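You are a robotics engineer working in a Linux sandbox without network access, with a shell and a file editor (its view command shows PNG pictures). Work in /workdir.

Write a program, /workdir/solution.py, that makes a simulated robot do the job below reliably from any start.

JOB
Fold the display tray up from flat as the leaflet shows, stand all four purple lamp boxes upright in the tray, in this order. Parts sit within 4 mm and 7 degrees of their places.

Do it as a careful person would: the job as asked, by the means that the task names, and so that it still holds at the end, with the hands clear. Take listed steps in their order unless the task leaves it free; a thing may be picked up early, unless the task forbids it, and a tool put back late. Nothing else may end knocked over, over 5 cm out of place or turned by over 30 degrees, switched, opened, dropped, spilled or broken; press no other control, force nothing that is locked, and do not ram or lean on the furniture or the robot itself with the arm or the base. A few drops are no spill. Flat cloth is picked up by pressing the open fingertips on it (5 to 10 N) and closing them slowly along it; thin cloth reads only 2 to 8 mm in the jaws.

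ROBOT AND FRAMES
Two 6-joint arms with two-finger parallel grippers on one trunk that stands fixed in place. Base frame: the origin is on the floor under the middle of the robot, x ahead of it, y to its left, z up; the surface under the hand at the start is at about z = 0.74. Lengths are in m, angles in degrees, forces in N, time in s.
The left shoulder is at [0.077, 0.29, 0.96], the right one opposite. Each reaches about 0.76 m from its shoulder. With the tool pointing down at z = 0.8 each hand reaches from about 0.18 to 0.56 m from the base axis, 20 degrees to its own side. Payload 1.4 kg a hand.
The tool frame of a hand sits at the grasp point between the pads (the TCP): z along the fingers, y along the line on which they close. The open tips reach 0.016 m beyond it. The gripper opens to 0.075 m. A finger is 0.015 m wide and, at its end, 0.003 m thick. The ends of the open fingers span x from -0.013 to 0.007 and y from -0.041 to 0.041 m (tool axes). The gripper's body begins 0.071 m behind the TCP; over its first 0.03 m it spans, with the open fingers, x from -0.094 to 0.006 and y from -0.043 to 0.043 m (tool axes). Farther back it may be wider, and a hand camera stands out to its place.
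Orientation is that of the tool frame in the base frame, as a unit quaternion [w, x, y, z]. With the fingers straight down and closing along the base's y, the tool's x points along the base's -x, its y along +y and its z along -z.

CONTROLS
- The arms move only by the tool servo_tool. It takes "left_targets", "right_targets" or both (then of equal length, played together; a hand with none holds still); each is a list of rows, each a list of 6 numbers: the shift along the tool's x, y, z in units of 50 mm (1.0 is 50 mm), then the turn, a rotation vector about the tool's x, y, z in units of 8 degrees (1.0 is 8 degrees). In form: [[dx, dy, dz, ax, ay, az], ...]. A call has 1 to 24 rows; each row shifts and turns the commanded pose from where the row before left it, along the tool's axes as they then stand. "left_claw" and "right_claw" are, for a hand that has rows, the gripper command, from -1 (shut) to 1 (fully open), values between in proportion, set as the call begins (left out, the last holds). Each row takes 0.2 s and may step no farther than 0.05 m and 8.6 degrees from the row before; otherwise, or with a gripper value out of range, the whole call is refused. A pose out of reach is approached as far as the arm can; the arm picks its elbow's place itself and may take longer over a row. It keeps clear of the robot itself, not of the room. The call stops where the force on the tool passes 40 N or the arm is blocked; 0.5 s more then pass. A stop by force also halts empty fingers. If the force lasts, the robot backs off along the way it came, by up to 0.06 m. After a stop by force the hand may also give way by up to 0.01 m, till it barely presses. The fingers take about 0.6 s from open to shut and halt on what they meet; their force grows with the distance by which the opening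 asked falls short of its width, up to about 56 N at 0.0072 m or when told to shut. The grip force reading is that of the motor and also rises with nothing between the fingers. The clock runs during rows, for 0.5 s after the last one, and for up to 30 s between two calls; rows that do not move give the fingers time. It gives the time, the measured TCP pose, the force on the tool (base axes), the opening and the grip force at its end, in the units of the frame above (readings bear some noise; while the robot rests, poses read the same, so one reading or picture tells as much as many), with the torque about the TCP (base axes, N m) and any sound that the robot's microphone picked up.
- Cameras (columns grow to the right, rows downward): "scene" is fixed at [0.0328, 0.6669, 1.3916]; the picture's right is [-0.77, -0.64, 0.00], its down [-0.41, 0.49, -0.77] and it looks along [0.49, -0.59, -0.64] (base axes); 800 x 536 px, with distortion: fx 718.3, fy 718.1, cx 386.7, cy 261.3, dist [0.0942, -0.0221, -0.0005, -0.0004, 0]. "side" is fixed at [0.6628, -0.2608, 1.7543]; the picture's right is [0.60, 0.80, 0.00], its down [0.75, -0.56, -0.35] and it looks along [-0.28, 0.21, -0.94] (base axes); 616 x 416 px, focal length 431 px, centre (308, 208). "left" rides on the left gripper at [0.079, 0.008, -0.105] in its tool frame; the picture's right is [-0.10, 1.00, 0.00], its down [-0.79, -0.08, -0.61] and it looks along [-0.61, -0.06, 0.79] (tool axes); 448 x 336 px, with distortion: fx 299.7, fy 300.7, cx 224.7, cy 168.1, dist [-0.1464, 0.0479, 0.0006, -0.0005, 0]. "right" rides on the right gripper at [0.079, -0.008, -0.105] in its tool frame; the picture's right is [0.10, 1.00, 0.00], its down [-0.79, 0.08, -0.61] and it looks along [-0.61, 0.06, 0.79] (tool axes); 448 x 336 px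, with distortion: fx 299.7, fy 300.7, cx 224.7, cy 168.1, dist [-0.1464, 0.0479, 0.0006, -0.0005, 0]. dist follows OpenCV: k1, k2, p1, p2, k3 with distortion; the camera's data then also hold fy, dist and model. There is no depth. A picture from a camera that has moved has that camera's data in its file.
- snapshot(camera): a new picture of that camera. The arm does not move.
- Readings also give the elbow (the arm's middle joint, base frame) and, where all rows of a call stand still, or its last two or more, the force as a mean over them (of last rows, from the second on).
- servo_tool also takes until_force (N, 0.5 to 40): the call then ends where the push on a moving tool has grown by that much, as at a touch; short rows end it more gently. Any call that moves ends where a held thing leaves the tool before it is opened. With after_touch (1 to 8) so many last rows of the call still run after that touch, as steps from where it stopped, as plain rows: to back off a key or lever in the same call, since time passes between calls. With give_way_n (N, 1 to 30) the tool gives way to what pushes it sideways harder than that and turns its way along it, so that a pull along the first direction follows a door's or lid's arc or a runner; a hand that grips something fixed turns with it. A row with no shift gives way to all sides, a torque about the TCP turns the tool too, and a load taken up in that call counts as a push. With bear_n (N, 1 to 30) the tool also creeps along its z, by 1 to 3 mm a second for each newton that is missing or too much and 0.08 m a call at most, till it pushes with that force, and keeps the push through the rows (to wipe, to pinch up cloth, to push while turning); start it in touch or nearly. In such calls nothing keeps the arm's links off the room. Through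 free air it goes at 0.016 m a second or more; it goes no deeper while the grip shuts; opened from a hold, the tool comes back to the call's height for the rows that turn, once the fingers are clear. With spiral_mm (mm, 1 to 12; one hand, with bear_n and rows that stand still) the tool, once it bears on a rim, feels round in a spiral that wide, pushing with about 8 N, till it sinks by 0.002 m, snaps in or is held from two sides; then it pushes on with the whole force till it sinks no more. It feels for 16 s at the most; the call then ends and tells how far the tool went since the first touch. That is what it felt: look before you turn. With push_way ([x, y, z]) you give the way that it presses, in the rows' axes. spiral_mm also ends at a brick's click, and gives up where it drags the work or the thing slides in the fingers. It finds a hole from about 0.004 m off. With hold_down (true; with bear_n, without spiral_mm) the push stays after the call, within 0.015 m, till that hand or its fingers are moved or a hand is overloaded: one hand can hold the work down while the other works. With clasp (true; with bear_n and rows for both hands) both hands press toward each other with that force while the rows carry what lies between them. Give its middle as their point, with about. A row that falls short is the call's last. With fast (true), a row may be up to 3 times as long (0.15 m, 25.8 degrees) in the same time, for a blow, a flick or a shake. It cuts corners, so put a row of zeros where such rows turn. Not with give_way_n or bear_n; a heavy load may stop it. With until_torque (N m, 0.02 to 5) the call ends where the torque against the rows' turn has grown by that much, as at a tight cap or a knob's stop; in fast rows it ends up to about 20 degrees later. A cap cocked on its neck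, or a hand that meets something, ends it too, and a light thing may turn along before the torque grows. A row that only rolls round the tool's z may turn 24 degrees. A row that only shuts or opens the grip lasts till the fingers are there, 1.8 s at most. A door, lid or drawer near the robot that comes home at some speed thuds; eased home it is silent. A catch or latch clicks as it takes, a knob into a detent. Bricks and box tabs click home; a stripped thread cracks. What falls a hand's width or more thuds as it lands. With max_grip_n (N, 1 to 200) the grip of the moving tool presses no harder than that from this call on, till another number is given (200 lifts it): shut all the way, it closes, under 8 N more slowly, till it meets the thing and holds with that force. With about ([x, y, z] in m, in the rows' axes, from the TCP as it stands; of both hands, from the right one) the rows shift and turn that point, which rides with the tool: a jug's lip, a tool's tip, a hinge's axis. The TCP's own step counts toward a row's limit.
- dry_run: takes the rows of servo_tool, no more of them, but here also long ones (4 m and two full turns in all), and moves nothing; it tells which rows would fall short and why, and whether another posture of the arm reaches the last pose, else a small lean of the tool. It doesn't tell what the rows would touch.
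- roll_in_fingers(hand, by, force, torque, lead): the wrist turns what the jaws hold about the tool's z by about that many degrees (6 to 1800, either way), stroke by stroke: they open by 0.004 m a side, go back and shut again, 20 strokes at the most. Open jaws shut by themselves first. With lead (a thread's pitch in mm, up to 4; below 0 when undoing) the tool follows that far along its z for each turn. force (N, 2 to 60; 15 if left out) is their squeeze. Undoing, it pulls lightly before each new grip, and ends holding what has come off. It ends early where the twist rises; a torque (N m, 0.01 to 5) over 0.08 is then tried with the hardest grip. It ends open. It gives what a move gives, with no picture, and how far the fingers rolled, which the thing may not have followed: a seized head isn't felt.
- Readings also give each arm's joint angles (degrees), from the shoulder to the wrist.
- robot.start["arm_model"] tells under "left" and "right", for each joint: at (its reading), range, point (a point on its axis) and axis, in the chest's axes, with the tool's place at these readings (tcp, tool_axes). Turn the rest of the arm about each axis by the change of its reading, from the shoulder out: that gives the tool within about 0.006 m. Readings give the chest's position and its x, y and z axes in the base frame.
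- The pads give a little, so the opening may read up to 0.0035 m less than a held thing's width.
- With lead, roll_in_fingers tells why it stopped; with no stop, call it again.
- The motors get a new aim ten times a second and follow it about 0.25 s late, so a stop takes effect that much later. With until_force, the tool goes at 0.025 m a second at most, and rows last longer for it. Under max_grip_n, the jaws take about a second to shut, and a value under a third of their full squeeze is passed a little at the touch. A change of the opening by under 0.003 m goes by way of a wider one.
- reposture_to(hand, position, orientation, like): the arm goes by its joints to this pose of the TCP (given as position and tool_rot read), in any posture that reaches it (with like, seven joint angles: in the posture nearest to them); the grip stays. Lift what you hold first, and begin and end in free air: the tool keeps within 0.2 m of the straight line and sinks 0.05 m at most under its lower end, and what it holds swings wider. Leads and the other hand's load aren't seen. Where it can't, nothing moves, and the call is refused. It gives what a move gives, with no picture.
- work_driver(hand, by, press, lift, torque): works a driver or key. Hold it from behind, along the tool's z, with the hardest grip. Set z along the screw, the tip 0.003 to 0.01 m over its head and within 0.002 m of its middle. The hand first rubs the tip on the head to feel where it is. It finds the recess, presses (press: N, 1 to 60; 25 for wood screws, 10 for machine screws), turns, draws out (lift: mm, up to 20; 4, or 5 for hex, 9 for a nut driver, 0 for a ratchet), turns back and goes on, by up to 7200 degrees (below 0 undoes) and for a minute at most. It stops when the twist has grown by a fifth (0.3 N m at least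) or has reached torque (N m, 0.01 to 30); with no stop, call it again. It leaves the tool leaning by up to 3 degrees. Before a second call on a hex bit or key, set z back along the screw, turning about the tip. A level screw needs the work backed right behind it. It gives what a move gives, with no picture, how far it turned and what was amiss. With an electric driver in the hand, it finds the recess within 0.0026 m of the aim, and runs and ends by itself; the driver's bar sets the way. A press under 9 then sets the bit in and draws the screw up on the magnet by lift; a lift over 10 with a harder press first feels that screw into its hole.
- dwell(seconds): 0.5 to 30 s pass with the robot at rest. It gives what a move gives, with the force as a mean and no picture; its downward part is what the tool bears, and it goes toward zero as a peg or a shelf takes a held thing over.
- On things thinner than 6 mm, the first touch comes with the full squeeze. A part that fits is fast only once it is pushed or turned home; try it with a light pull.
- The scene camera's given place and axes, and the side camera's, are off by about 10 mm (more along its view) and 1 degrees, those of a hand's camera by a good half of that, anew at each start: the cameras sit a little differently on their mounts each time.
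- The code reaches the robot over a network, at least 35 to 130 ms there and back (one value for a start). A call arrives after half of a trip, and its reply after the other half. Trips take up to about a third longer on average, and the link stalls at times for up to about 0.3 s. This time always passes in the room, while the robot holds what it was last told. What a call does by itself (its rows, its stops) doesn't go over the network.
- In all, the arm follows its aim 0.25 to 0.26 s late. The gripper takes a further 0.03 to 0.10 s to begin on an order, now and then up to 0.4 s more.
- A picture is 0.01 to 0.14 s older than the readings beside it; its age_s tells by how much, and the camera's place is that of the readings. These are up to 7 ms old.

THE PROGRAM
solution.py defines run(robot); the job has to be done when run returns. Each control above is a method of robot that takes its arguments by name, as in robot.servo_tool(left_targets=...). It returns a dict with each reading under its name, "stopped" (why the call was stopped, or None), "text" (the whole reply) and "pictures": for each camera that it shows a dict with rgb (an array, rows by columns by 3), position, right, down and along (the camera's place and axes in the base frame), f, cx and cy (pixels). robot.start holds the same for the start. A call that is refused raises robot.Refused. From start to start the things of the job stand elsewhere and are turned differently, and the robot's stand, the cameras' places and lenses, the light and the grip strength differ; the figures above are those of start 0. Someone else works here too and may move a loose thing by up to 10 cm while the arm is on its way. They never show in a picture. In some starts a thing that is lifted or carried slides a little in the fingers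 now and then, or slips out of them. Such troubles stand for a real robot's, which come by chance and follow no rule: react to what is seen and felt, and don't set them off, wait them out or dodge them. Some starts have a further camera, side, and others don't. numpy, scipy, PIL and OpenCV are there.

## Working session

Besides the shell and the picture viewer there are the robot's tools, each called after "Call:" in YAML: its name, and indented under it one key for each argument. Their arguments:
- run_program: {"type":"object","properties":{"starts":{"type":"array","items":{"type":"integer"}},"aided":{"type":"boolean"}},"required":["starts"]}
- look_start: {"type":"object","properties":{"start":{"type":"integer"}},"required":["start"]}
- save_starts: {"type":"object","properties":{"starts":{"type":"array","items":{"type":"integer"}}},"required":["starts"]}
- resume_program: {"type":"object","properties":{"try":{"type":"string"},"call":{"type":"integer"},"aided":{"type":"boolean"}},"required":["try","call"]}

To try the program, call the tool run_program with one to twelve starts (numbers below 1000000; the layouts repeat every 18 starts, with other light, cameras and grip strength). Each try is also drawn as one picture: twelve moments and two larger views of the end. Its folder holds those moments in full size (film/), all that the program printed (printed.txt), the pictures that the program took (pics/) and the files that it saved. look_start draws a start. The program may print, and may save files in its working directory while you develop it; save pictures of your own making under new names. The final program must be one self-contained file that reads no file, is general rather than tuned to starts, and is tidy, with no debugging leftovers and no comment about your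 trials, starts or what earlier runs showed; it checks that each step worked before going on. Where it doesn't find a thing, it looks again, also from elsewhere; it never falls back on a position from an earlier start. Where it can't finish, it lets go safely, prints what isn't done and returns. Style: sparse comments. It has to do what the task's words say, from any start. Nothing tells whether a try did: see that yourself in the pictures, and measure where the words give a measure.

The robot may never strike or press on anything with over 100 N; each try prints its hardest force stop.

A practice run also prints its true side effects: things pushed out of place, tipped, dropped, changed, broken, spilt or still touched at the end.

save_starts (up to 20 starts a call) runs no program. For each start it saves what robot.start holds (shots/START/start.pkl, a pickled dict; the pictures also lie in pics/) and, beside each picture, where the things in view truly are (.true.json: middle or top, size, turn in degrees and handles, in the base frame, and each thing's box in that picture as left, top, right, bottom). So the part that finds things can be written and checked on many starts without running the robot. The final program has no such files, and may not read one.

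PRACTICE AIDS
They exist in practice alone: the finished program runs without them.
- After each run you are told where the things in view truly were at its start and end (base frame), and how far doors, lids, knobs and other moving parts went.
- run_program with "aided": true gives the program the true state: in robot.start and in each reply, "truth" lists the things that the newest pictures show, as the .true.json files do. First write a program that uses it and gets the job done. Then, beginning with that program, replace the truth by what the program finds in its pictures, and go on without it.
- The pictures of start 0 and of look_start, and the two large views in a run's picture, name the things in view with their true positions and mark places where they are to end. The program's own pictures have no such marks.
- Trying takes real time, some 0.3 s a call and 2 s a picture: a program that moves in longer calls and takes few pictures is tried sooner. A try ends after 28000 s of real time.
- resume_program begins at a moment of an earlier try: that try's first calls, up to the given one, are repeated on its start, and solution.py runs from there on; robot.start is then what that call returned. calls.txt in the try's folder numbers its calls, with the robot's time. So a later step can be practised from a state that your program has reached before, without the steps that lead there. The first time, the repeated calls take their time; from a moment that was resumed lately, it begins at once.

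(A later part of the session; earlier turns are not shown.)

```bash
cd /workdir/src; cat s1_arm.py s3_room.py
```

```text
"""Folds the display tray as the leaflet shows, then stands the four lamp boxes in it."""
from collections import Counter, deque
from itertools import product

import cv2
import numpy as np
from scipy.optimize import least_squares
from scipy.spatial.transform import Rotation

TABLE = 0.74
OPEN = 0.075
UP = np.array([0.0, 0.0, 1.0])
TIP = np.array([0.0, 0.0, 0.016])
WRIST = np.array([-0.0442, 0.0, -0.1663])
UPPER_ARM, FOREARM, CUFF, ELBOW_BEND, STRETCH = 0.264, 0.2523, 0.074, 13.76, 0.5145
JOINT_LIMITS = np.array([140, 115, 172, 86.5, 86.5, 116])
STIFFNESS = np.array([80, 80, 80, 10, 10, 10])


class Unfinished(Exception):
    pass


# ---------------------------------------------------------------- geometry

def turn(x=0, y=0, z=0):
    return cv2.Rodrigues(np.radians([x, y, z]))[0]


def angles(R):
    return np.degrees(Rotation.from_matrix(R).as_rotvec())


def down(yaw=0, lean=0):
    """Fingers down, the hand leaning toward its camera's side."""
    return turn(z=yaw) @ np.diag([-1.0, 1, -1]) @ turn(y=-lean)


def length(v):
    return np.linalg.norm(v, axis=-1)


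def above(xy, height):
    return np.array([xy[0], xy[1], TABLE + height])


def placed(points, place):
    """From the frame of a thing at place (x, y, yaw) on the table to the base frame."""
    return points @ turn(z=place[2]).T + above(place, 0)


def local(xy, place):
    return (xy - place[:2]) @ turn(z=place[2])[:2, :2]


def outside(xy, place, half):
    """The distance from a rectangle on the table, below zero inside it."""
    d = np.abs(local(xy, place)) - half
    return length(np.maximum(d, 0)) + np.minimum(d.max(-1), 0)


def bearing(side, xy):
    return np.degrees(np.arctan2(xy[1] - 0.3 * side, xy[0] - 0.06))


def solve(side, pose):
    """The six joint angles for a pose of the tool, and how far the arm must stretch for it."""
    p, R = pose
    w = p + R @ WRIST - [0.06, 0.3 * side, 0.96]
    az = np.arctan2(w[1], w[0])
    out, across = np.array([np.cos(az), np.sin(az), 0]), np.array([-np.sin(az), np.cos(az), 0])
    pitch = np.arctan2(R[:, 2] @ out, -R[2, 2])
    r, h = w @ out - 0.02 - CUFF * np.sin(pitch), w[2] + CUFF * np.cos(pitch)
    a, b, d = UPPER_ARM, FOREARM, np.clip(np.hypot(r, h), 0.05, STRETCH)
    shoulder = np.pi / 2 - np.arctan2(h, r) - np.arccos((a * a + d * d - b * b) / (2 * a * d))
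    elbow = np.pi + np.radians(ELBOW_BEND) - np.arccos((a * a + b * b - d * d) / (2 * a * b))
    x0 = -out * np.cos(pitch) - UP * np.sin(pitch)
    roll = np.arctan2(-x0 @ R[:, 1], x0 @ R[:, 0])
    q = [az, shoulder, elbow, np.pi - pitch - shoulder - elbow, np.arcsin(R[:, 2] @ across), roll]
    return np.degrees(q), np.hypot(r, h)


def slack(side, pose):
    """Roughly how many degrees the arm has to spare in this pose."""
    q, stretch = solve(side, pose)
    return min((STRETCH - stretch) * 400, *(JOINT_LIMITS - np.abs(q)))


def chain(side, q):
    """The tool's pose, and each joint's axis with a point on it."""
    az, shoulder, elbow, wrist, yaw, roll = np.radians(q)
    out, across = np.array([np.cos(az), np.sin(az), 0]), np.array([-np.sin(az), np.cos(az), 0])

    def ray(a):
        return out * np.sin(a) + UP * np.cos(a)

    cuff, ahead = ray(shoulder + elbow + wrist), ray(shoulder + elbow + wrist - np.pi / 2)
    links = [[0.06, 0.3 * side, 0.96], 0.02 * out, UPPER_ARM * ray(shoulder),
             FOREARM * ray(shoulder + elbow - np.radians(ELBOW_BEND)), CUFF * cuff, np.zeros(3)]
    points = np.cumsum(links, axis=0)
    z, y = cuff * np.cos(yaw) + across * np.sin(yaw), across * np.cos(yaw) - cuff * np.sin(yaw)
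    R = np.array([y * np.sin(roll) - ahead * np.cos(roll), y * np.cos(roll) + ahead * np.sin(roll), z]).T
    return (points[-1] - R @ WRIST, R), np.array([UP, across, across, across, ahead, z]), points


def forward(side, q):
    return chain(side, q)[0]


# ---------------------------------------------------------------- moving

class Rig:
    def __init__(self, robot):
        self.robot, self.last, self.clicks = robot, robot.start, 0
        self.hands = self.left, self.right = Hand(self, "left", 1), Hand(self, "right", -1)

    def call(self, control, **args):
        self.last = getattr(self.robot, control)(**args)
        self.clicks += "click" in str(self.last.get("heard", ""))
        trace_reply(self)  #D
        if self.last["stopped"]:
            for hand in self.hands:
                hand.aim, hand.in_step = hand.reading, False

    def play(self, ways, width=None, step=0.04, wait=0, **args):
        """Moves the hands together through their poses; False if they didn't get to the end."""
        rows = {hand: hand.rows(way, step) for hand, way in ways.items()}
        count = max(1, wait + max(map(len, rows.values())))
        for first in range(0, count, 24):
            for hand, own in rows.items():
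                args[hand.name + "_targets"] = (own + [[0.0] * 6] * count)[first:min(first + 24, count)]
                if width is not None:
                    args[hand.name + "_claw"] = float(np.clip(2 * width / OPEN - 1, -1, 1))
            self.call("servo_tool", **args)
            if self.last["stopped"] or any("as far as" in key or "short" in key for key in self.last):
                for hand in rows:
                    hand.aim, hand.in_step = hand.reading, False
                return False
        return True

    def travel(self, goals, height=0.13, **args):
        """Takes the hands through free air, their tips this high on the way."""
        self.play({hand: hand.route(goal, height) for hand, goal in goals.items()}, **args)
        for hand, goal in goals.items():
            if not hand.in_step:
                hand.regain(goal)

    def dwell(self, seconds):
        self.call("dwell", seconds=seconds)


class Hand:
    """One arm. Poses are true ones; the joints' errors found by its camera are taken off each command."""

    def __init__(self, rig, name, side):
        self.rig, self.name, self.side = rig, name, side
        self.errors, self.mount = np.zeros(9), None
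        self.aim, self.in_step = self.reading, False

    @property
    def reading(self):
        w, *v = self.rig.last[self.name + "_tool_rot"]
        return np.array(self.rig.last[self.name + "_position"], float), Rotation.from_quat([*v, w]).as_matrix()

    @property
    def pose(self):
        return forward(self.side, solve(self.side, self.reading)[0] + self.errors[:6])

    @property
    def width(self):
        return self.rig.last[self.name + "_grip_width"]

    @property
    def other(self):
        return self.rig.right if self.side > 0 else self.rig.left

    def command(self, pose):
        q = solve(self.side, pose)[0] - self.errors[:6]
        return forward(self.side, np.clip(q, -JOINT_LIMITS, JOINT_LIMITS))

    def at(self, point, R, force=(0, 0, 0), spot=TIP):
        """The pose to ask for so that this spot of the tool is at the point and pushes with the force."""
        trace_reach(self, point, R, spot)  #D
        q = solve(self.side, (point - R @ spot, R))[0]
        _, axes, pivots = chain(self.side, q)
        return forward(self.side, q + np.degrees(np.cross(axes, point - pivots) @ force / STIFFNESS))

    def rows(self, way, step):
        rows = []
        for goal in way:
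            (p, R), self.aim = self.aim, self.command(goal)
            shift, swing = self.aim[0] - p, angles(R.T @ self.aim[1])
            n = max(1, int(np.ceil(max(length(shift) / step, length(swing) / 8))))
            for _ in range(n):
                rows.append(np.r_[R.T @ shift / n / 0.05, swing / n / 8].tolist())
                R = R @ turn(*swing / n)
        return rows

    def clears_trunk(self, way, margin):
        rows, (p, R) = [], self.aim
        for q, Q in (self.command((point - [margin, 0, 0], rot)) for point, rot in way):
            rows.append(np.r_[R.T @ (q - p) / 0.05, angles(R.T @ Q) / 8].tolist())
            p, R = q, Q
        self.other.rest()
        text = self.rig.robot.dry_run(**{self.name + "_targets": rows})["text"]
        trace_dry(text)  #D
        return "fall short" not in text

    def route(self, goal, height):
        ends = [(p + UP * max(0, TABLE + height - (p + R @ TIP)[2]), R) for p, R in (self.pose, goal)]
        qa, qb = (solve(self.side, end)[0] for end in ends)
        shares = np.linspace(0, 1, 2 + int(np.abs(qb - qa).max() / 22))
        return [(ends[0][0] * (1 - t) + ends[1][0] * t, forward(self.side, qa * (1 - t) + qb * t)[1])
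                for t in shares] + [goal]

    def regain(self, goal):
        """After a stop the commanded pose is only roughly known; a move by joints sets it anew."""
        p, R = self.command(goal)
        x, y, z, w = Rotation.from_matrix(R).as_quat().tolist()
        try:
            self.rig.call("reposture_to", hand=self.name, position=p.tolist(), orientation=[w, x, y, z])
            if not self.rig.last["stopped"]:
                self.aim, self.in_step = (p, R), True
        except self.rig.robot.Refused:
            trace("REFUSED reposture", self.name, p)  #D
            self.go(goal)

    def go(self, *way, **args):
        return self.rig.play({self: way}, **args)

    def travel(self, goal, height=0.13, **args):
        self.rig.travel({self: goal}, height, **args)

    def rest(self):
        goal = np.array([0.28, 0.36 * self.side, TABLE + 0.22]), down(-45 * self.side)
        if length(self.pose[0] - goal[0]) > 0.03:
            self.travel(goal)

    def view(self):
        return View(self.rig.robot.snapshot(camera=self.name)["pictures"][self.name], self)


class Work:
    """A hand in the tray's frame, which is mirrored for the right hand so that +y is its own end."""

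    def __init__(self, hand, place):
        self.hand, self.origin = hand, above(place, 0)
        self.mirror = np.diag([1.0, hand.side, 1.0])
        self.axes = turn(z=place[2]) @ self.mirror

    def at(self, point, R, force=(0, 0, 0), spot=TIP):
        return self.hand.at(self.origin + self.axes @ point, self.axes @ R @ self.mirror,
                            self.axes @ force, self.mirror @ spot)

    def point(self, spot=TIP):
        p, R = self.hand.pose
        return self.axes.T @ (p + R @ self.mirror @ spot - self.origin)

    def rot(self):
        return self.axes.T @ self.hand.pose[1] @ self.mirror

    def load(self):
        last, name = self.hand.rig.last, self.hand.name
        force = last.get(name + "_mean force", last[name + "_wrist_force"])
        return self.axes.T @ force, self.hand.side * self.axes.T @ last[name + "_moment"]


# ---------------------------------------------------------------- the table and the boxes

SIDE, TALL, BULB, GRIP_DEPTH = 0.054, 0.097, 0.062, 0.018
INNER_END, RIM = 0.1173, 0.056
HULL = np.array([(x, y, z) for x, z in ((0, 0.016), (-0.094, -0.071), (-0.09, -0.17), (0.1, -0.105))
                 for y in (-0.045, 0, 0.045)])
CELL = 0.005
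GRID = np.stack(np.meshgrid(np.arange(0.1, 0.8, CELL), np.arange(-0.7, 0.7, CELL), indexing="ij"), axis=-1)


def level(xy, height):
    return np.concatenate([xy, np.full_like(xy[..., :1], TABLE + height)], axis=-1)


def cell(image, xy):
    return sample(np.float32(image), ((xy - GRID[0, 0]) / CELL)[..., ::-1])


def locate_boxes(views, count, known=()):
    """Roughly where boxes stand: columns that show purple in some pictures and green in none."""
    purple, found = [view.purple.copy() for view in views], list(known)
    block = np.array(list(product((-0.045, 0.045), (-0.045, 0.045), (-0.005, TALL + 0.015))))
    columns = [[view.project(level(GRID, z)) for z in (0.012, 0.035, 0.06, 0.085)] for view in views]
    shown = sum(sample(np.abs(view.card) + view.purple, uv) for view, own in zip(views, columns) for uv in own)
    against = sum(sample(view.table + 0.3 * (view.card > 0), uv) for view, own in zip(views, columns) for uv in own)
    while len(found) < len(known) + count:
        for (view, mask), box in product(zip(views, purple), found):
            corners = placed(block, box)
            if ((corners - view.p) @ view.R)[:, 2].min() > 0.03:
                cv2.fillConvexPoly(mask, cv2.convexHull(view.project(corners).astype(np.int32)), 0)
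        votes = sum(sample(mask, uv) for mask, own in zip(purple, columns) for uv in own)
        score = cv2.blur(np.float32((votes - against) / (shown + 3)), (7, 7))
        trace("box score %.2f" % score.max(), GRID.reshape(-1, 2)[score.argmax()])  #D
        if score.max() < 0.1:
            break
        found.append(np.r_[GRID.reshape(-1, 2)[score.argmax()], 0])
    return found[len(known):]


def find_face(view, near, span, height=TALL, half=(SIDE / 2, SIDE / 2), turns=np.arange(0, 90, 7.5)):
    """A box's upper face, a purple patch of known size: how well it shows (0 to 1), and its place."""
    ring = np.array([p for t in np.linspace(-0.85, 0.85, 10) for s in (-1, 1) for p in ((t, s), (s, t))])
    weights = np.repeat(np.float32([1, -1]) / len(ring), len(ring))

    def points(margin):
        return np.vstack([np.c_[ring * np.add(half, d), np.full(len(ring), height)] for d in (-margin, margin)])

    score, near = view.search(view.purple, points(0.003), weights, near, span, 0.003, turns)
    soft = cv2.GaussianBlur(view.purple, (0, 0), 1.5)
    return score, view.search(soft, points(0.0015), weights, near, 0.004, 0.0007, np.arange(-6, 6.1, 1.5))[1]


def find_bulb(view, near, reach):
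    """The pixel at the middle of the yellow bulb printed on a box's side, if that shows within reach."""
    _, _, stats, middles = cv2.connectedComponentsWithStats(np.uint8(view.yellow))
    return next((at for at, area in zip(middles[1:], stats[1:, 4]) if area > 600 and length(at - near) < reach), None)


def grip_pose(box, yaw, lean, lift=0.0, back=0.0):
    """The hand on an upright box, or drawn back from it along the fingers."""
    R = down(yaw, lean)
    return above(box, TALL - GRIP_DEPTH + lift) - back * R[:, 2], R


def grip_slack(side, xy, yaw, lean):
    return min(slack(side, grip_pose(xy, yaw, lean, lift=0.012)), slack(side, grip_pose(xy, yaw, lean, back=0.06)))


class Bench:
    """Where the table has been seen free, and where the boxes stand: loose ones, and those in the tray."""

    def __init__(self, tray):
        self.tray, self.seen, self.boxes, self.filled = tray, np.zeros(GRID.shape[:2], bool), [], []
        self.leaflet = None

    def in_tray(self, along):
        return np.r_[placed(np.array([0, along, 0]), self.tray.place)[:2], self.tray.place[2]]

    def stowed(self):
        return [self.in_tray(along) for along in self.filled]

    def slot(self, side):
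        """Where along the tray a box from this side is let down, and where it is then slid to."""
        stops = sorted([-INNER_END - SIDE / 2, *self.filled, INNER_END + SIDE / 2])
        low, high = max(zip(stops, stops[1:]), key=lambda gap: gap[1] - gap[0])
        tight = high - SIDE if side > 0 else low + SIDE
        play = min(0.011, (high - low) / 2 - SIDE)
        return tight - side * play, tight - side * (play if len(self.filled) == 3 else 0.001)

    def note(self, view):
        self.seen |= (view.at(view.table, level(GRID, 0)) > 0.9) & (length(GRID - view.p[:2]) < 0.55)

    def front_edge(self):
        middle = self.seen[:, np.abs(GRID[0, :, 1]) < 0.25].mean(axis=1)
        return GRID[np.argmax(middle > 0.4 * middle.max()), 0, 0]

    def free(self):
        free = self.seen | (outside(GRID, self.tray.place, (WALL_EDGE, FLAP_EDGE)) < 0.015)
        for box in self.boxes:
            free |= length(GRID - box[:2]) < 0.045
        return cv2.morphologyEx(np.uint8(free), cv2.MORPH_CLOSE, np.ones((5, 5)))

    def room(self):
        """How far each cell is from anything that is not table: its edges, the leaflet, what is still unseen."""
        return cv2.distanceTransform(np.pad(self.free(), 1), cv2.DIST_L2, 5)[1:-1, 1:-1] * CELL

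    def find_leaflet(self):
        """For each y, the x at which the leaflet's stand begins."""
        covered = (1 - self.free()) * (GRID[..., 0] > 0.45) * (np.abs(GRID[..., 1]) < 0.42)
        covered = cv2.dilate(cv2.morphologyEx(covered, cv2.MORPH_OPEN, np.ones((9, 13))), np.ones((1, 7)))
        self.leaflet = np.where(covered, GRID[..., 0], 2).min(axis=0)

    def leaflet_gap(self, pose):
        """How far the hand stays from the leaflet, which leans back."""
        x, y, z = (pose[0] + HULL @ pose[1].T).T
        return (np.interp(y, GRID[0, :, 1], self.leaflet) + 0.3 * (z - TABLE) - x).min()

    def distance(self, xy, but=None):
        others = [box for box in self.boxes if box is not but] + self.stowed()
        return np.min([length(xy - box[:2]) for box in others], axis=0)

    def crowding(self, box, xy, yaw, lean):
        """How far the hand would reach into other boxes or the leaflet."""
        p, R = grip_pose(xy, yaw, lean)
        parts = [(p + R @ [x, y, 0], 0.008) for x in (-0.015, 0.005) for y in (-0.046, 0.046)]
        for spot, size in (([0.079, 0, -0.105], 0.03), ([-0.07, 0.02, -0.095], 0.035), ([-0.07, -0.02, -0.095], 0.035)):
            parts += [(p + R @ spot, size)] * int((p + R @ spot)[2] < TABLE + TALL + size)
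        return max(0, 0.01 - self.leaflet_gap((p, R)),
                   *(0.038 + size - self.distance(point[:2], box) for point, size in parts))

    def lane(self, box, goal):
        """A way for a carried box, straight or by one turning point, no higher than it need be: rows of x, y, lift."""
        vias = np.vstack([(box[:2] + goal) / 2, GRID[::6, ::6].reshape(-1, 2)])
        t = np.linspace(0, 1, 16)[:, None, None]
        lanes = np.concatenate([box[:2] + t * (vias - box[:2]), vias + t[1:] * (goal - vias)])
        rim = RIM if self.tray.angle("wall", FRONT) > 45 else 0
        lifts = np.maximum((self.distance(lanes, box) < 0.088) * (TALL + 0.006),
                           (outside(lanes, self.tray.place, (CREASE, END)) < 0.06) * rim)
        astray = np.maximum(0, 0.045 - cell(self.room(), lanes)).mean(axis=0)
        best = np.argmin(length(vias - box[:2]) + length(vias - goal) + 4 * lifts.max(axis=0) + 100 * astray)
        lifts = np.lib.stride_tricks.sliding_window_view(np.pad(lifts[:, best], 1), 3).max(axis=1)
        return np.c_[lanes[:, best], lifts + 0.016]


class Carrier:
    """One hand taking up one upright box, and carrying it."""

    def __init__(self, box, hand, yaw, lean):
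        self.box, self.hand, self.yaw, self.lean = box, hand, yaw, lean
        self.offset, self.trim, self.sight = np.zeros(3), np.zeros(3), None

    def pose(self, xy, yaw, lift):
        p, R = grip_pose(xy, yaw, self.lean, lift)
        return p + turn(z=yaw) @ self.offset + self.trim, R

    def position(self, height=0.0):
        """Where the held box's axis is, this far above its foot."""
        (p, R), (q, Q) = self.hand.pose, grip_pose((0, 0), 0, self.lean)
        return p + R @ Q.T @ (above((0, 0), height) - q - self.offset)

    def holds(self):
        return abs(self.hand.width - SIDE) < 0.006

    def take(self):
        hand, goal = self.hand, grip_pose(self.box, self.yaw, self.lean)
        hand.go(goal, step=0.015, wait=1)
        trace("down", ((hand.pose[0] - goal[0]) * 1000).round(1))  #D
        if length(hand.pose[0] - goal[0]) < 0.014:
            hand.go(width=0, wait=3, max_grip_n=25)
            view, face = hand.view(), turn(z=self.yaw) @ [-SIDE / 2, 0, 0]
            self.sight = find_bulb(view, view.project(above(self.box, BULB) + face), 50)
            if self.sight is not None:
                self.box[:2] = (view.meet(self.sight, BULB) - face)[:2]
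            trace_box(None, "took %s" % self.sight, self.box, hand.width)  #D
            if self.holds() and (self.sight is not None or self.lean < 0):
                self.offset = turn(z=-self.yaw) @ (hand.pose[0] - grip_pose(self.box, self.yaw, self.lean)[0])
                return True
        self.leave()
        return False

    def steady(self):
        """Whether the box still sits in the fingers as it was taken."""
        view = self.hand.view()  #D
        trace_box(None, "steady %s %s" % (self.sight, find_bulb(view, self.sight, 70)), np.r_[self.position(TALL / 2)[:2], self.yaw], "z %.3f" % self.position(TALL / 2)[2])  #D
        return self.holds() and find_bulb(self.hand.view(), self.sight, 7) is not None

    def carry(self, lane, yaw):
        """The box's place is kept up to date in case it gets away."""
        way = [self.pose(row, heading, row[2]) for row, heading in zip(lane, np.linspace(self.yaw, yaw, len(lane)))]
        keep = [0, *(i for i in range(1, len(lane) - 1) if i % 3 == 0 or np.ptp(lane[i - 1:i + 2, 2])), -1]
        done = self.hand.go(*[way[i] for i in keep], step=0.025, wait=1)
        self.box[:], self.yaw = (*self.position()[:2], yaw), yaw
        return done and self.holds()

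    def reach(self, xy, lift):
        """A slow move, of which the soft arm's miss is taken off the next; False if something is in the way."""
        done = self.hand.go(self.pose(xy, self.yaw, lift), step=0.01, wait=1)
        miss = above(xy, lift) - self.position()
        self.trim[:2] = np.clip(self.trim[:2] + 0.8 * miss[:2], -0.008, 0.008)
        self.box[:2] = self.position()[:2]
        trace_box(None, "reach %.3f" % lift, self.box, (miss * 1000).round(1))  #D
        return done and self.holds() and miss[2] > -0.008

    def set_down(self, xy, floor=0.0):
        if self.holds():
            self.hand.go(self.pose(xy, self.yaw, floor + 0.008), step=0.02)
            self.reach(xy, floor - 0.004)
        self.leave()

    def leave(self):
        self.hand.go(width=OPEN, wait=3, max_grip_n=200)
        p, R = self.hand.pose
        self.hand.go((p - 0.06 * R[:, 2] + 0.015 * UP, R), step=0.02, wait=1)
```

```bash
cd /workdir/src; cat s2_see.py dbg.py build.py h3.py sm.sh lg.sh
```

```text
# ---------------------------------------------------------------- pictures

FINGER_END = np.array([0.007, 0.0, 0.016])


class View:
    """An undistorted picture of a hand camera, with what its colours stand for."""

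    def __init__(self, picture, hand):
        rgb, pad = np.asarray(picture["rgb"]), 20
        h, w = rgb.shape[:2]
        self.focal = np.array([picture["f"], picture.get("fy", picture["f"])], np.float32)
        self.centre = np.array([picture["cx"] + pad, picture["cy"] + pad], np.float32)
        before, after = (np.vstack([np.c_[np.diag(self.focal), self.centre - d], UP]) for d in (pad, 0))
        u, v = cv2.initUndistortRectifyMap(before, np.array(picture.get("dist", [0] * 5), float), None, after,
                                           (w + 2 * pad, h + 2 * pad), cv2.CV_32FC1)
        valid = (u > 0.5) & (u < w - 1.5) & (v > 0.5) & (v < h - 1.5)
        rgb = cv2.remap(rgb, u, v, cv2.INTER_LINEAR, borderMode=cv2.BORDER_REPLICATE).astype(np.float32)
        r, g, b = cv2.split(cv2.GaussianBlur(rgb, (0, 0), 0.7))
        self.valid, self.red, self.light, self.tint = valid.astype(np.float32), r, g, g - r
        self.green = (g - r) / (g + r + 12)
        self.table = self.valid * (self.green > 0.18) * (g > 70)
        self.purple = self.valid * (b > 1.15 * (g + 8)) * (r > 0.85 * g)
        self.card = self.valid * (self.green < 0.12) * (g > 75) * (1 - self.purple) - self.table
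        self.yellow = self.valid * (b < 0.55 * r) * (r > 0.6 * g) * (r > 40)
        p, R = hand.reading
        self.hand, self.q = hand, solve(hand.side, (p, R))[0]
        axes = Rotation.from_matrix(np.array([picture["right"], picture["down"], picture["along"]]).T).as_matrix()
        self.given_mount = R.T @ (picture["position"] - p), R.T @ axes
        self.settle()

    def camera(self, errors):
        p, R = forward(self.hand.side, self.q + errors[:6])
        place, axes = self.hand.mount or self.given_mount
        tilt = turn(*errors[6:])
        return p + R @ (FINGER_END + tilt @ (place - FINGER_END)), R @ tilt @ axes

    def settle(self):
        self.p, self.R = self.camera(self.hand.errors)

    def pixel(self, seen):
        return seen[..., :2] / np.maximum(seen[..., 2:], 0.02) * self.focal + self.centre

    def project(self, points, camera=None):
        p, R = camera or (self.p, self.R)
        return self.pixel((points - p) @ R)

    def at(self, image, points):
        return sample(image, self.project(points))

    def meet(self, pixel, height):
        """Where the pixel's ray is this high above the table."""
        ray = self.R @ [*(pixel - self.centre) / self.focal, 1]
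        return self.p + ray * (TABLE + height - self.p[2]) / ray[2]

    def search(self, image, points, weights, place, span, step, turns):
        """The place near the given one at which a thing's weighted points score best in the image."""
        nx, ny = np.round(np.broadcast_to(span, 2) / step).astype(int)
        shifts = step * np.array(list(product(range(-nx, nx + 1), range(-ny, ny + 1), [0])), float)
        moved, best = (shifts @ self.R).astype(np.float32), (-np.inf, place)
        for d in turns:
            seen = ((placed(points, place + UP * d) - self.p) @ self.R).astype(np.float32)
            scores = sample(image, self.pixel(seen + moved[:, None])) @ weights
            if scores.max() > best[0]:
                best = scores.max(), place + shifts[scores.argmax()] + UP * d
        return best

    def edges(self, at, normal, reach):
        """Where, along each normal, card gives way to green."""
        steps = np.arange(-reach - 4, reach + 4.5, 0.5)
        line, side = at[:, None] + steps[:, None] * normal[:, None], normal[:, None, ::-1] * (1, -1)
        tint, red, green, valid = (sum(sample(image, line + d * side) for d in (-1.5, 0, 1.5)) / 3
                                   for image in (self.tint, self.red, self.green, self.valid))
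        rise = tint[:, 10:-6] - tint[:, 6:-10]
        good = ((green[:, 14:-2] > 0.14) & (green[:, 2:-14] < 0.55 * green[:, 14:-2])
                & (np.maximum(red[:, :-16], red[:, 4:-12]) > red[:, 14:-2] + 30)
                & (valid[:, :-16] + valid[:, 16:] > 1.99))
        a, b, c = rise[:, :-2], rise[:, 1:-1], rise[:, 2:]
        score = b * (good[:, 1:-1] & (b >= a) & (b > c) & (b > 12)) * (1 - 0.6 * np.abs(steps[9:-9]) / reach)
        best = np.arange(len(at)), score.argmax(1)
        return score[best] > 0, steps[9:-9][best[1]] + (0.25 * (a - c) / np.minimum(a - 2 * b + c, -1e-6))[best]


def sample(image, uv):
    flat = np.atleast_2d(uv[..., 0]).astype(np.float32), np.atleast_2d(uv[..., 1]).astype(np.float32)
    return cv2.remap(image, *flat, cv2.INTER_LINEAR).reshape(uv.shape[:-1])


def find_mount(views):
    """Where the camera truly sits on the hand, from the open fingertips: they are dark in all pictures."""
    light = np.max([np.minimum(v.light / np.percentile(v.light, 60), 1) for v in views], axis=0)
    view, (place, axes) = views[0], views[0].given_mount
    tips, found = FINGER_END + np.outer([-1, 1], [0, OPEN / 2 + 0.0015, 0]), []
    for u, v in np.round(view.project(tips, (place, axes))).astype(int):
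        patch = cv2.resize(light[v - 50:v + 70, u - 50:u + 50], None, fx=4, fy=4)
        dark = patch < (np.percentile(patch, 4) + np.median(patch[:40])) / 2
        count, labels, stats, _ = cv2.connectedComponentsWithStats(dark.astype(np.uint8))
        if count < 2 or stats[1:, 4].max() < 500:
            return None
        rows, cols = np.nonzero(labels == 1 + stats[1:, 4].argmax())
        top = np.sort(rows)[30]
        found.append([u - 50 + (cols[rows < top + 16].mean() - 1.5) / 4, v - 50 + (top - 1.5) / 4])

    def mount(x):
        return place + x[:3] / 1000, axes @ turn(z=x[3])

    x = least_squares(lambda x: np.r_[(view.project(tips, mount(x)) - found).ravel(), x[3] * 0.8], np.zeros(4)).x
    trace("mount", view.hand.name, x)  #D
    return mount(x) if length(x[:3]) < 40 else None


# ---------------------------------------------------------------- the tray

CARD, CREASE, WALL_EDGE = 0.003, 0.0466, 0.0994
EAR_HINGE, END, EAR_END, FLAP_EDGE = 0.1224, 0.1257, 0.1647, 0.237
FRONT, BACK = -1, 1


def panels():
    """Each panel: its parent, a point and the axis of its crease, and its outline on the flat blank."""
    def band(x0, y0, x1, y1):
        return np.array([(x0, y0), (x1, y1), (-x1, y1), (-x0, y0)])

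    wall = np.array([(CREASE, -EAR_HINGE), (WALL_EDGE, -EAR_HINGE), (WALL_EDGE, EAR_HINGE), (CREASE, EAR_HINGE)])
    ear = np.array([(0.0495, EAR_HINGE), (0.0969, EAR_HINGE), (0.0969, 0.1389),
                    (0.0816, EAR_END), (0.0535, EAR_END), (0.0495, 0.1595)])
    table = {("floor",): (None, (0, 0), (0, 0), band(CREASE, -END, CREASE, END))}
    for k in (FRONT, BACK):
        table["wall", k] = ("floor",), (k * CREASE, 0), (0, -k), wall * (k, 1)
        for j in (1, -1):
            table["ear", k, j] = ("wall", k), (0, j * EAR_HINGE), (j, 0), ear * (k, j)
    for j in (1, -1):
        table["outer", j] = ("floor",), (0, j * END), (j, 0), band(0.0479, END, 0.0479, 0.1795) * (1, j)
        table["top", j] = ("outer", j), (0, j * 0.1788), (j, 0), band(0.0436, 0.1788, 0.0436, 0.1857) * (1, j)
        table["inner", j] = ("top", j), (0, j * 0.1857), (j, 0), band(0.0436, 0.1857, 0.0407, FLAP_EDGE) * (1, j)
    return table


class Shape:
    """The tray as thin prisms on hinges, with points along all their edges."""

    def __init__(self):
        self.panels = panels()
        self.names = list(self.panels)
        self.planes, edges = [], []
        for n, (*_, ring) in enumerate(self.panels.values()):
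            planes = [(0, 0, -1, 0), (0, 0, 1, CARD)]
            for a, b in zip(ring, np.roll(ring, -1, axis=0)):
                along, count = (b - a) / length(b - a), int(length(b - a) / 0.005)
                out = along[::-1] * (1, -1)
                out *= np.sign(out @ (a - ring.mean(axis=0)))
                planes.append((*out, 0, out @ a))
                edges += [(n, *(a + (b - a) * (i + 0.5) / count), z, *along, 0)
                          for i in range(count) for z in (0, CARD)]
            self.planes.append(np.array(planes))
        edges = np.array(edges)
        self.owner, self.spots, self.ways = edges[:, 0].astype(int), edges[:, 1:4], edges[:, 4:]

    def frames(self, folds):
        frames = {None: (np.eye(3), np.zeros(3))}
        for (name, (parent, point, axis, _)), angle in zip(self.panels.items(), [0, *folds]):
            (R, t), hinge, c = frames[parent], turn(*np.multiply(axis, angle)), np.array([*point, CARD / 2])
            frames[name] = R @ hinge, t + R @ (c - hinge @ c)
        return (np.array([frames[name][i] for name in self.names]) for i in (0, 1))

    def points(self, folds, which=slice(None)):
        """The edge points, and the way that their edges run."""
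        R, t = (part[self.owner[which]] for part in self.frames(folds))
        return np.einsum("nij,nj->ni", R, self.spots[which]) + t, np.einsum("nij,nj->ni", R, self.ways[which])

    def cast(self, folds, eye, through):
        """Which panel's bare card each ray meets first; -1 for the table and the long walls' green print."""
        nearest, met = np.full(len(through), np.inf), np.full(len(through), -1)
        for n, (R, t, planes) in enumerate(zip(*self.frames(folds), self.planes)):
            closing = (through - eye) @ R @ planes[:, :3].T + 1e-12
            far = (planes[:, 3] - planes[:, :3] @ R.T @ (eye - t)) / closing
            entry = np.where(closing < 0, far, -np.inf)
            first = entry.max(axis=1)
            hit = (first < np.where(closing > 0, far, np.inf).min(axis=1)) & (first < nearest) & (first > 0)
            printed = (entry.argmax(axis=1) == 0) & (self.names[n][0] == "wall")
            nearest[hit], met[hit] = first[hit], np.where(printed, -1, n)[hit]
        return met

    def outline(self, folds, eye):
        """The edge points that show against green from the eye, and their outward normals."""
        points, ways = self.points(folds)
        normals = np.cross(ways, points - eye)
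        normals /= length(normals)[:, None]
        a, b = (self.cast(folds, eye, points + d * normals) for d in (0.0004, -0.0004))
        which = np.nonzero((a == self.owner) & (b < 0) | (b == self.owner) & (a < 0))[0]
        normals = normals[which] * np.where(a[which] < 0, 1, -1)[:, None]
        clear = self.cast(folds, eye, points[which] + 0.004 * normals) < 0
        return which[clear], points[which[clear]], normals[clear]


class Tray:
    """What is known of the tray's place and creases. The arms' errors are estimated along with them."""
    PLACE, FOLDS = slice(18, 21), slice(21, None)

    def __init__(self, hands):
        self.shape = Shape()
        self.state = np.zeros(33)
        self.doubt = np.diag(np.array([0.9, 0.8, 0.9, 2.5, 2.5, 2.5, 0.5, 0.6, 0.5] * 2 + [0.1, 0.1, 20] + [0.3] * 12) ** 2)
        self.slots = {hand: np.arange(9) + 9 * i for i, hand in enumerate(hands)}

    @property
    def place(self):
        return self.state[self.PLACE].copy()

    def index(self, name):
        return 20 + self.shape.names.index(name)

    def angle(self, *name):
        return self.state[self.index(name)]

    def expect(self, name, angle, spread=5):
        i = self.index(name)
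        self.doubt[i] = self.doubt[:, i] = 0
        self.state[i], self.doubt[i, i] = angle, spread ** 2

    def touched(self, spread=0.01):
        self.doubt[self.PLACE, self.PLACE] += np.diag(np.square([spread, spread, spread * 300]))

    def eye(self, view, place):
        return (view.p - above(place, 0)) @ turn(z=place[2])

    def match(self, view, state, span, step, turns, eye=None):
        """The place near that of the state at which the outline has card inside it and green outside."""
        place = state[self.PLACE]
        _, points, normals = self.shape.outline(state[self.FOLDS], self.eye(view, place) if eye is None else eye)
        every = 3 if step > 0.006 else 1
        points, normals = points[::every], normals[::every] * 0.8 * step
        weights = np.repeat([every, -every], len(points)).astype(np.float32)
        return view.search(view.card, np.vstack([points - normals, points + normals]), weights, place, span, step, turns)

    def discover(self, view):
        state = self.state.copy()
        state[self.PLACE] = 0.46, 0, 0
        return self.match(view, state, (0.2, 0.32), 0.012, np.arange(-90, 90, 6), eye=5 * UP)

    def observe(self, view, choices=(), span=0.13):
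        """Takes in a picture; False if the tray doesn't show in it. Choices are ways in which creases may stand."""
        guess, trials = self.state.copy(), []
        guess[self.PLACE] = self.match(view, guess, span, 0.009, np.arange(-6, 7) * 4)[1]
        for folds in choices:
            guess[list(map(self.index, folds))] = list(folds.values())
            trials.append((*self.match(view, guess, 0.01, 0.004, (-2, 0, 2)), folds))
        if trials:
            trace("choices", [(int(s), *f.values()) for s, _, f in trials if len(trials) < 10])  #D
            _, guess[self.PLACE], folds = max(trials, key=lambda trial: trial[0])
            for name, angle in folds.items():
                guess[self.index(name)] = angle
                self.expect(name, angle)
        guess[self.PLACE] = self.match(view, guess, 0.009, 0.003, np.arange(-3, 4))[1]
        own = self.slots[view.hand]
        self.doubt[own[:6], own[:6]] += np.square([0.05, 0.08, 0.08, 0.2, 0.2, 0.2])
        for moved in (0.001, 0.05):
            self.touched(moved)
            state, doubt, surprise, hits, share = self.fit(view, guess)
            if surprise < 20:
                break
        trace_fit(self, view, state, surprise, hits, share, moved)  #D
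        if hits < 40 or share < 0.55 or surprise > 60:
            return False
        self.state, self.doubt = state, doubt
        for hand, slots in self.slots.items():
            hand.errors = state[slots]
        view.settle()
        return True

    def fit(self, view, state):
        """An iterated Kalman step that lays the outline on the edges in the picture."""
        own, root = self.slots[view.hand], np.linalg.cholesky(self.doubt)
        nudges = np.diag(np.r_[[0.01] * 18, 1e-5, 1e-5, [0.01] * 13])
        for reach in (10, 6, 4, 3):
            camera, place = view.camera(state[own]), state[self.PLACE]
            which, points, normals = self.shape.outline(state[self.FOLDS], self.eye(view, place))
            at = view.project(placed(points, place), camera)
            way = view.project(placed(points + 1e-4 * self.shape.points(state[self.FOLDS], which)[1], place), camera) - at
            normal = way[:, ::-1] * (1, -1) / length(way)[:, None]
            normal *= np.sign((normal * (view.project(placed(points + 1e-3 * normals, place), camera) - at)).sum(1))[:, None]
            found, shift = view.edges(at, normal, reach)
            if found.sum() < 20:
                return state, self.doubt, 0, 0, 0
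            shown = (np.abs(sample(view.card, at + 4 * normal)) > 0.9) & (np.abs(sample(view.card, at - 4 * normal)) > 0.9)
            which, normal = which[found], normal[found]
            goal = (at[found] * normal).sum(1) + shift[found] - 0.4

            def miss(x):
                edge = placed(self.shape.points(x[self.FOLDS], which)[0], x[self.PLACE])
                return (view.project(edge, view.camera(x[own])) * normal).sum(1) - goal

            left, slopes = miss(state), np.zeros((len(which), len(state)))
            for i in (*own, *range(18, len(state))):
                slopes[:, i] = (miss(state + nudges[i]) - left) / nudges[i, i]
            prior, slopes, residual = left + slopes @ (self.state - state), slopes @ root, left
            for _ in range(6):
                weights = 0.4 / (1 + (5 * residual / reach) ** 2) / max(1, reach / 4) ** 2
                inverse = np.linalg.inv(slopes.T * weights @ slopes + np.eye(len(state)))
                change = -inverse @ (slopes.T * weights @ prior)
                residual = prior + slopes @ change
            state = self.state + root @ change
        hits = np.abs(residual) < 1.5
        view.debug = at, shown, found, residual  #D
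        return state, root @ inverse @ root.T, change @ change, hits.sum(), hits[shown[found]].sum() / max(1, shown.sum())



# ================================================================ development only
import pickle, base64, zlib, sys
np.set_printoptions(precision=3, suppress=True, linewidth=220)
DEV = dict(calls=0, t=0, truth={}, boxes=[], shots=[], job=None)
def trace(*a): print('%d/%.0f' % (DEV['calls'], DEV['t']), *a, file=open('log.txt', 'a'))
def note_truth(r):
    boxes = [x for x in r.get('truth') or [] if x['name'].startswith('purple')]
    DEV['boxes'] = boxes
    for x in r.get('truth') or []:
        if x['name'].startswith('display'): DEV['truth'][x['name'][13:]] = x
def short(name): return ''.join(w[0] for w in name.split())
def truth_line():
    T = DEV['truth']
    if '' not in T: return ''
    t = T['']
    return '| ' + ' '.join('%s=%.0f' % (short(k), x['now']) for k, x in sorted(T.items()) if k and abs(x['now']) > 1.5) + ' T%s' % [*t['centre'][:2], round((t['yaw'] + 180) % 180 - 90), t['tilt']]
PLAIN = ('stopped', 'text', 'position', 'tool_rot', 'wrist_force', 'mean force', '_moment', 'grip_width', 'gripper_force', 'joint angles', 'elbow', 'allow a turn', 'chest', 'truth', 'pictures', 'stops so far')
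def trace_reply(rig):
    r = rig.last; DEV['calls'] += 1; DEV['t'] = r['t']; note_truth(r)
    for k in r:
        if k != 't' and not any(w in k for w in PLAIN): trace('  EXTRA', k, str(r[k])[:200])
    if r['stopped']: trace('  STOP', r['stopped'][:150])
def trace_reach(hand, point, R, spot):
    s = slack(hand.side, (point - R @ spot, R)); f = sys._getframe(2)
    names = []
    while f and len(names) < 3: names.append(f.f_code.co_name); f = f.f_back
    if s < -1.5 and 'look' not in names: trace('  REACH %.0f' % s, hand.name, names, solve(hand.side, (point - R @ spot, R))[0].round())
def label(name):
    side = {1: 'l', -1: 'r'}; k = {1: 'b', -1: 'f'}
    return k[name[1]] + 'w' if name[0] == 'wall' else side[name[2]] + k[name[1]] + 'e' if name[0] == 'ear' else side[name[1]] + {'outer': 'ow', 'top': 'wt', 'inner': 'iw'}[name[0]]
def trace_fit(tray, view, state, surprise, hits, share, moved):
    est = ' '.join('%s=%.0f' % (label(n), a) for n, a in zip(tray.shape.names[1:], state[21:]) if abs(a) > 1.5)
    trace('fit', view.hand.name[0], 'sur %.0f hits %d sh %.2f%s' % (surprise, hits, share, ' MOVED' * (moved > .01)), est, '[%.3f %.3f %.1f]' % tuple(state[18:21]), truth_line())
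def trace_work(work, tag, *more):
    h = work.hand
    trace(tag, h.name[0], (work.point() * 1000).round(1), 'F', (-work.load()[0]).round().astype(int), 'w %.1f' % (h.width * 1000), *more, truth_line())
def trace_drag(rig, goals, *more):
    trace('drag', [((h.pose[0] + h.pose[1] @ TIP - g) * 1000).round() for h, g in goals.items()], *more, truth_line())
def trace_dry(text):
    DEV['calls'] += 1; trace('dry', text[:300].replace('\n', ' '))
def trace_box(job, tag, place, *more):
    near = sorted(DEV['boxes'], key=lambda b: length(np.array(b['centre'][:2]) - place[:2]))[:1]
    trace(tag, place, *more, *['err %s yaw %.0f z %.3f tilt %s' % (((place[:2] - b['centre'][:2]) * 1000).round(1), (place[2] - b['yaw'] + 45) % 90 - 45, b['centre'][2], b['tilt']) for b in near])
def job_state(job):
    return dict(tray=(job.tray.state, job.tray.doubt), mounts=[h.mount for h in job.rig.hands], bench={k: v for k, v in job.bench.__dict__.items() if k != 'tray'}, truth=DEV['truth'], calls=DEV['calls'],
                rest={k: v for k, v in job.__dict__.items() if k not in ('rig', 'tray', 'bench') and not callable(v)})
def trace_step(job, task):
    trace('=====', task, truth_line(), *[h.errors.round(1) for h in job.rig.hands])
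    pickle.dump(job_state(job), open('ck_%s.pkl' % '_'.join(task.split()[:3]), 'wb')); pickle.dump(DEV['shots'], open('shots.pkl', 'wb'))
def traced_view(self):
    r = self.rig.robot.snapshot(camera=self.name); DEV['calls'] += 1; note_truth(r); job = DEV['job']; pic = r['pictures'][self.name]
    DEV['shots'].append(dict(call=DEV['calls'], hand=self.name, reading=self.reading, width=self.width, pic={k: v for k, v in pic.items() if k != 'rgb'}, state=job.tray.state.copy(), doubt=job.tray.doubt.copy(),
                             mount=self.mount, truth=dict(DEV['truth']), boxes=DEV['boxes'], by=[sys._getframe(i).f_code.co_name for i in (1, 2)]))
    return View(pic, self)
Hand.view = traced_view
def trace_start(job, steps):
    DEV['job'] = job; note_truth(job.rig.last)
    if RESUME:
        s = pickle.loads(zlib.decompress(base64.b64decode(RESUME)))
        job.tray.state, job.tray.doubt = s['tray']; job.bench.__dict__.update(s['bench']); job.__dict__.update(s['rest']); DEV['truth'] = {**s['truth'], **DEV['truth']}; DEV['calls'] = s['calls']
        for h, m in zip(job.rig.hands, s['mounts']): h.mount, h.errors = m, job.tray.state[job.tray.slots[h]]
    return HOOK(job, steps[FIRST:LAST])
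def HOOK(job, steps): return steps
import sys, base64, zlib, re
# build.py final | build.py dev [first last [checkpoint [hook]]]
src = ''.join(open('/workdir/src/%s.py' % n).read() for n in ('s1_arm', 's2_see', 's3_room', 's4_fold', 's5_job'))
a = sys.argv[1:] + [None] * 5
if a[0] == 'final':
    src = ''.join(l for l in src.splitlines(True) if not l.rstrip().endswith('#D'))
else:
    ck = base64.b64encode(zlib.compress(open(a[3], 'rb').read())).decode() if a[3] and a[3] != '-' else ''
    src += open('/workdir/src/dbg.py').read() + 'FIRST, LAST, RESUME = %s, %s, %r\n' % (a[1] or 0, a[2] or 99, ck) + (open(a[4]).read() if a[4] else '')
compile(src, 'solution.py', 'exec'); open('/workdir/solution.py', 'w').write(src); print(len(src.splitlines()), 'lines')
def HOOK(job, steps):
    job.bench.find_leaflet(); hold = job.hold; n = [0]
    def forced(hand, k, press=True):
        n[0] += 1
        return hold(hand, FRONT if n[0] == 1 else BACK if n[0] == 2 else k, press)
    job.hold = forced
    return steps
#!/bin/bash
# sm.sh RUNNUMBER : one-glance summary
for d in $(ls -d /workdir/runs/$1_* | sort -V); do
 echo "## $(basename $d): $(grep '=====' $d/log.txt | awk '{split($1,a,"/"); printf "%s ", a[2]}') light $(grep -c ' light ' $d/log.txt) rock $(grep -c ' sq ' $d/log.txt) surveys $(grep 'box score' $d/log.txt | cut -d' ' -f1 | uniq | wc -l) takes $(grep -c ' took ' $d/log.txt) | $(tail -n 2 $d/printed.txt | cut -c1-150)"
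 grep -E "STOP|REACH|REFUSED|thud" $d/log.txt | grep -v "held thing left" | cut -c1-140
done
#!/bin/bash
# lg.sh run [from-pattern] [exclude-regex]
sed -n "/${2:-=====}/,\$p" /workdir/runs/$1/log.txt | grep -v -E "${3:-^NOTHING}" | sed -E 's/ [lr](be|fe|ow|iw|wt)=(88|89|90|91)//g; s/T\[/[/' | cut -c1-${W:-190}
```

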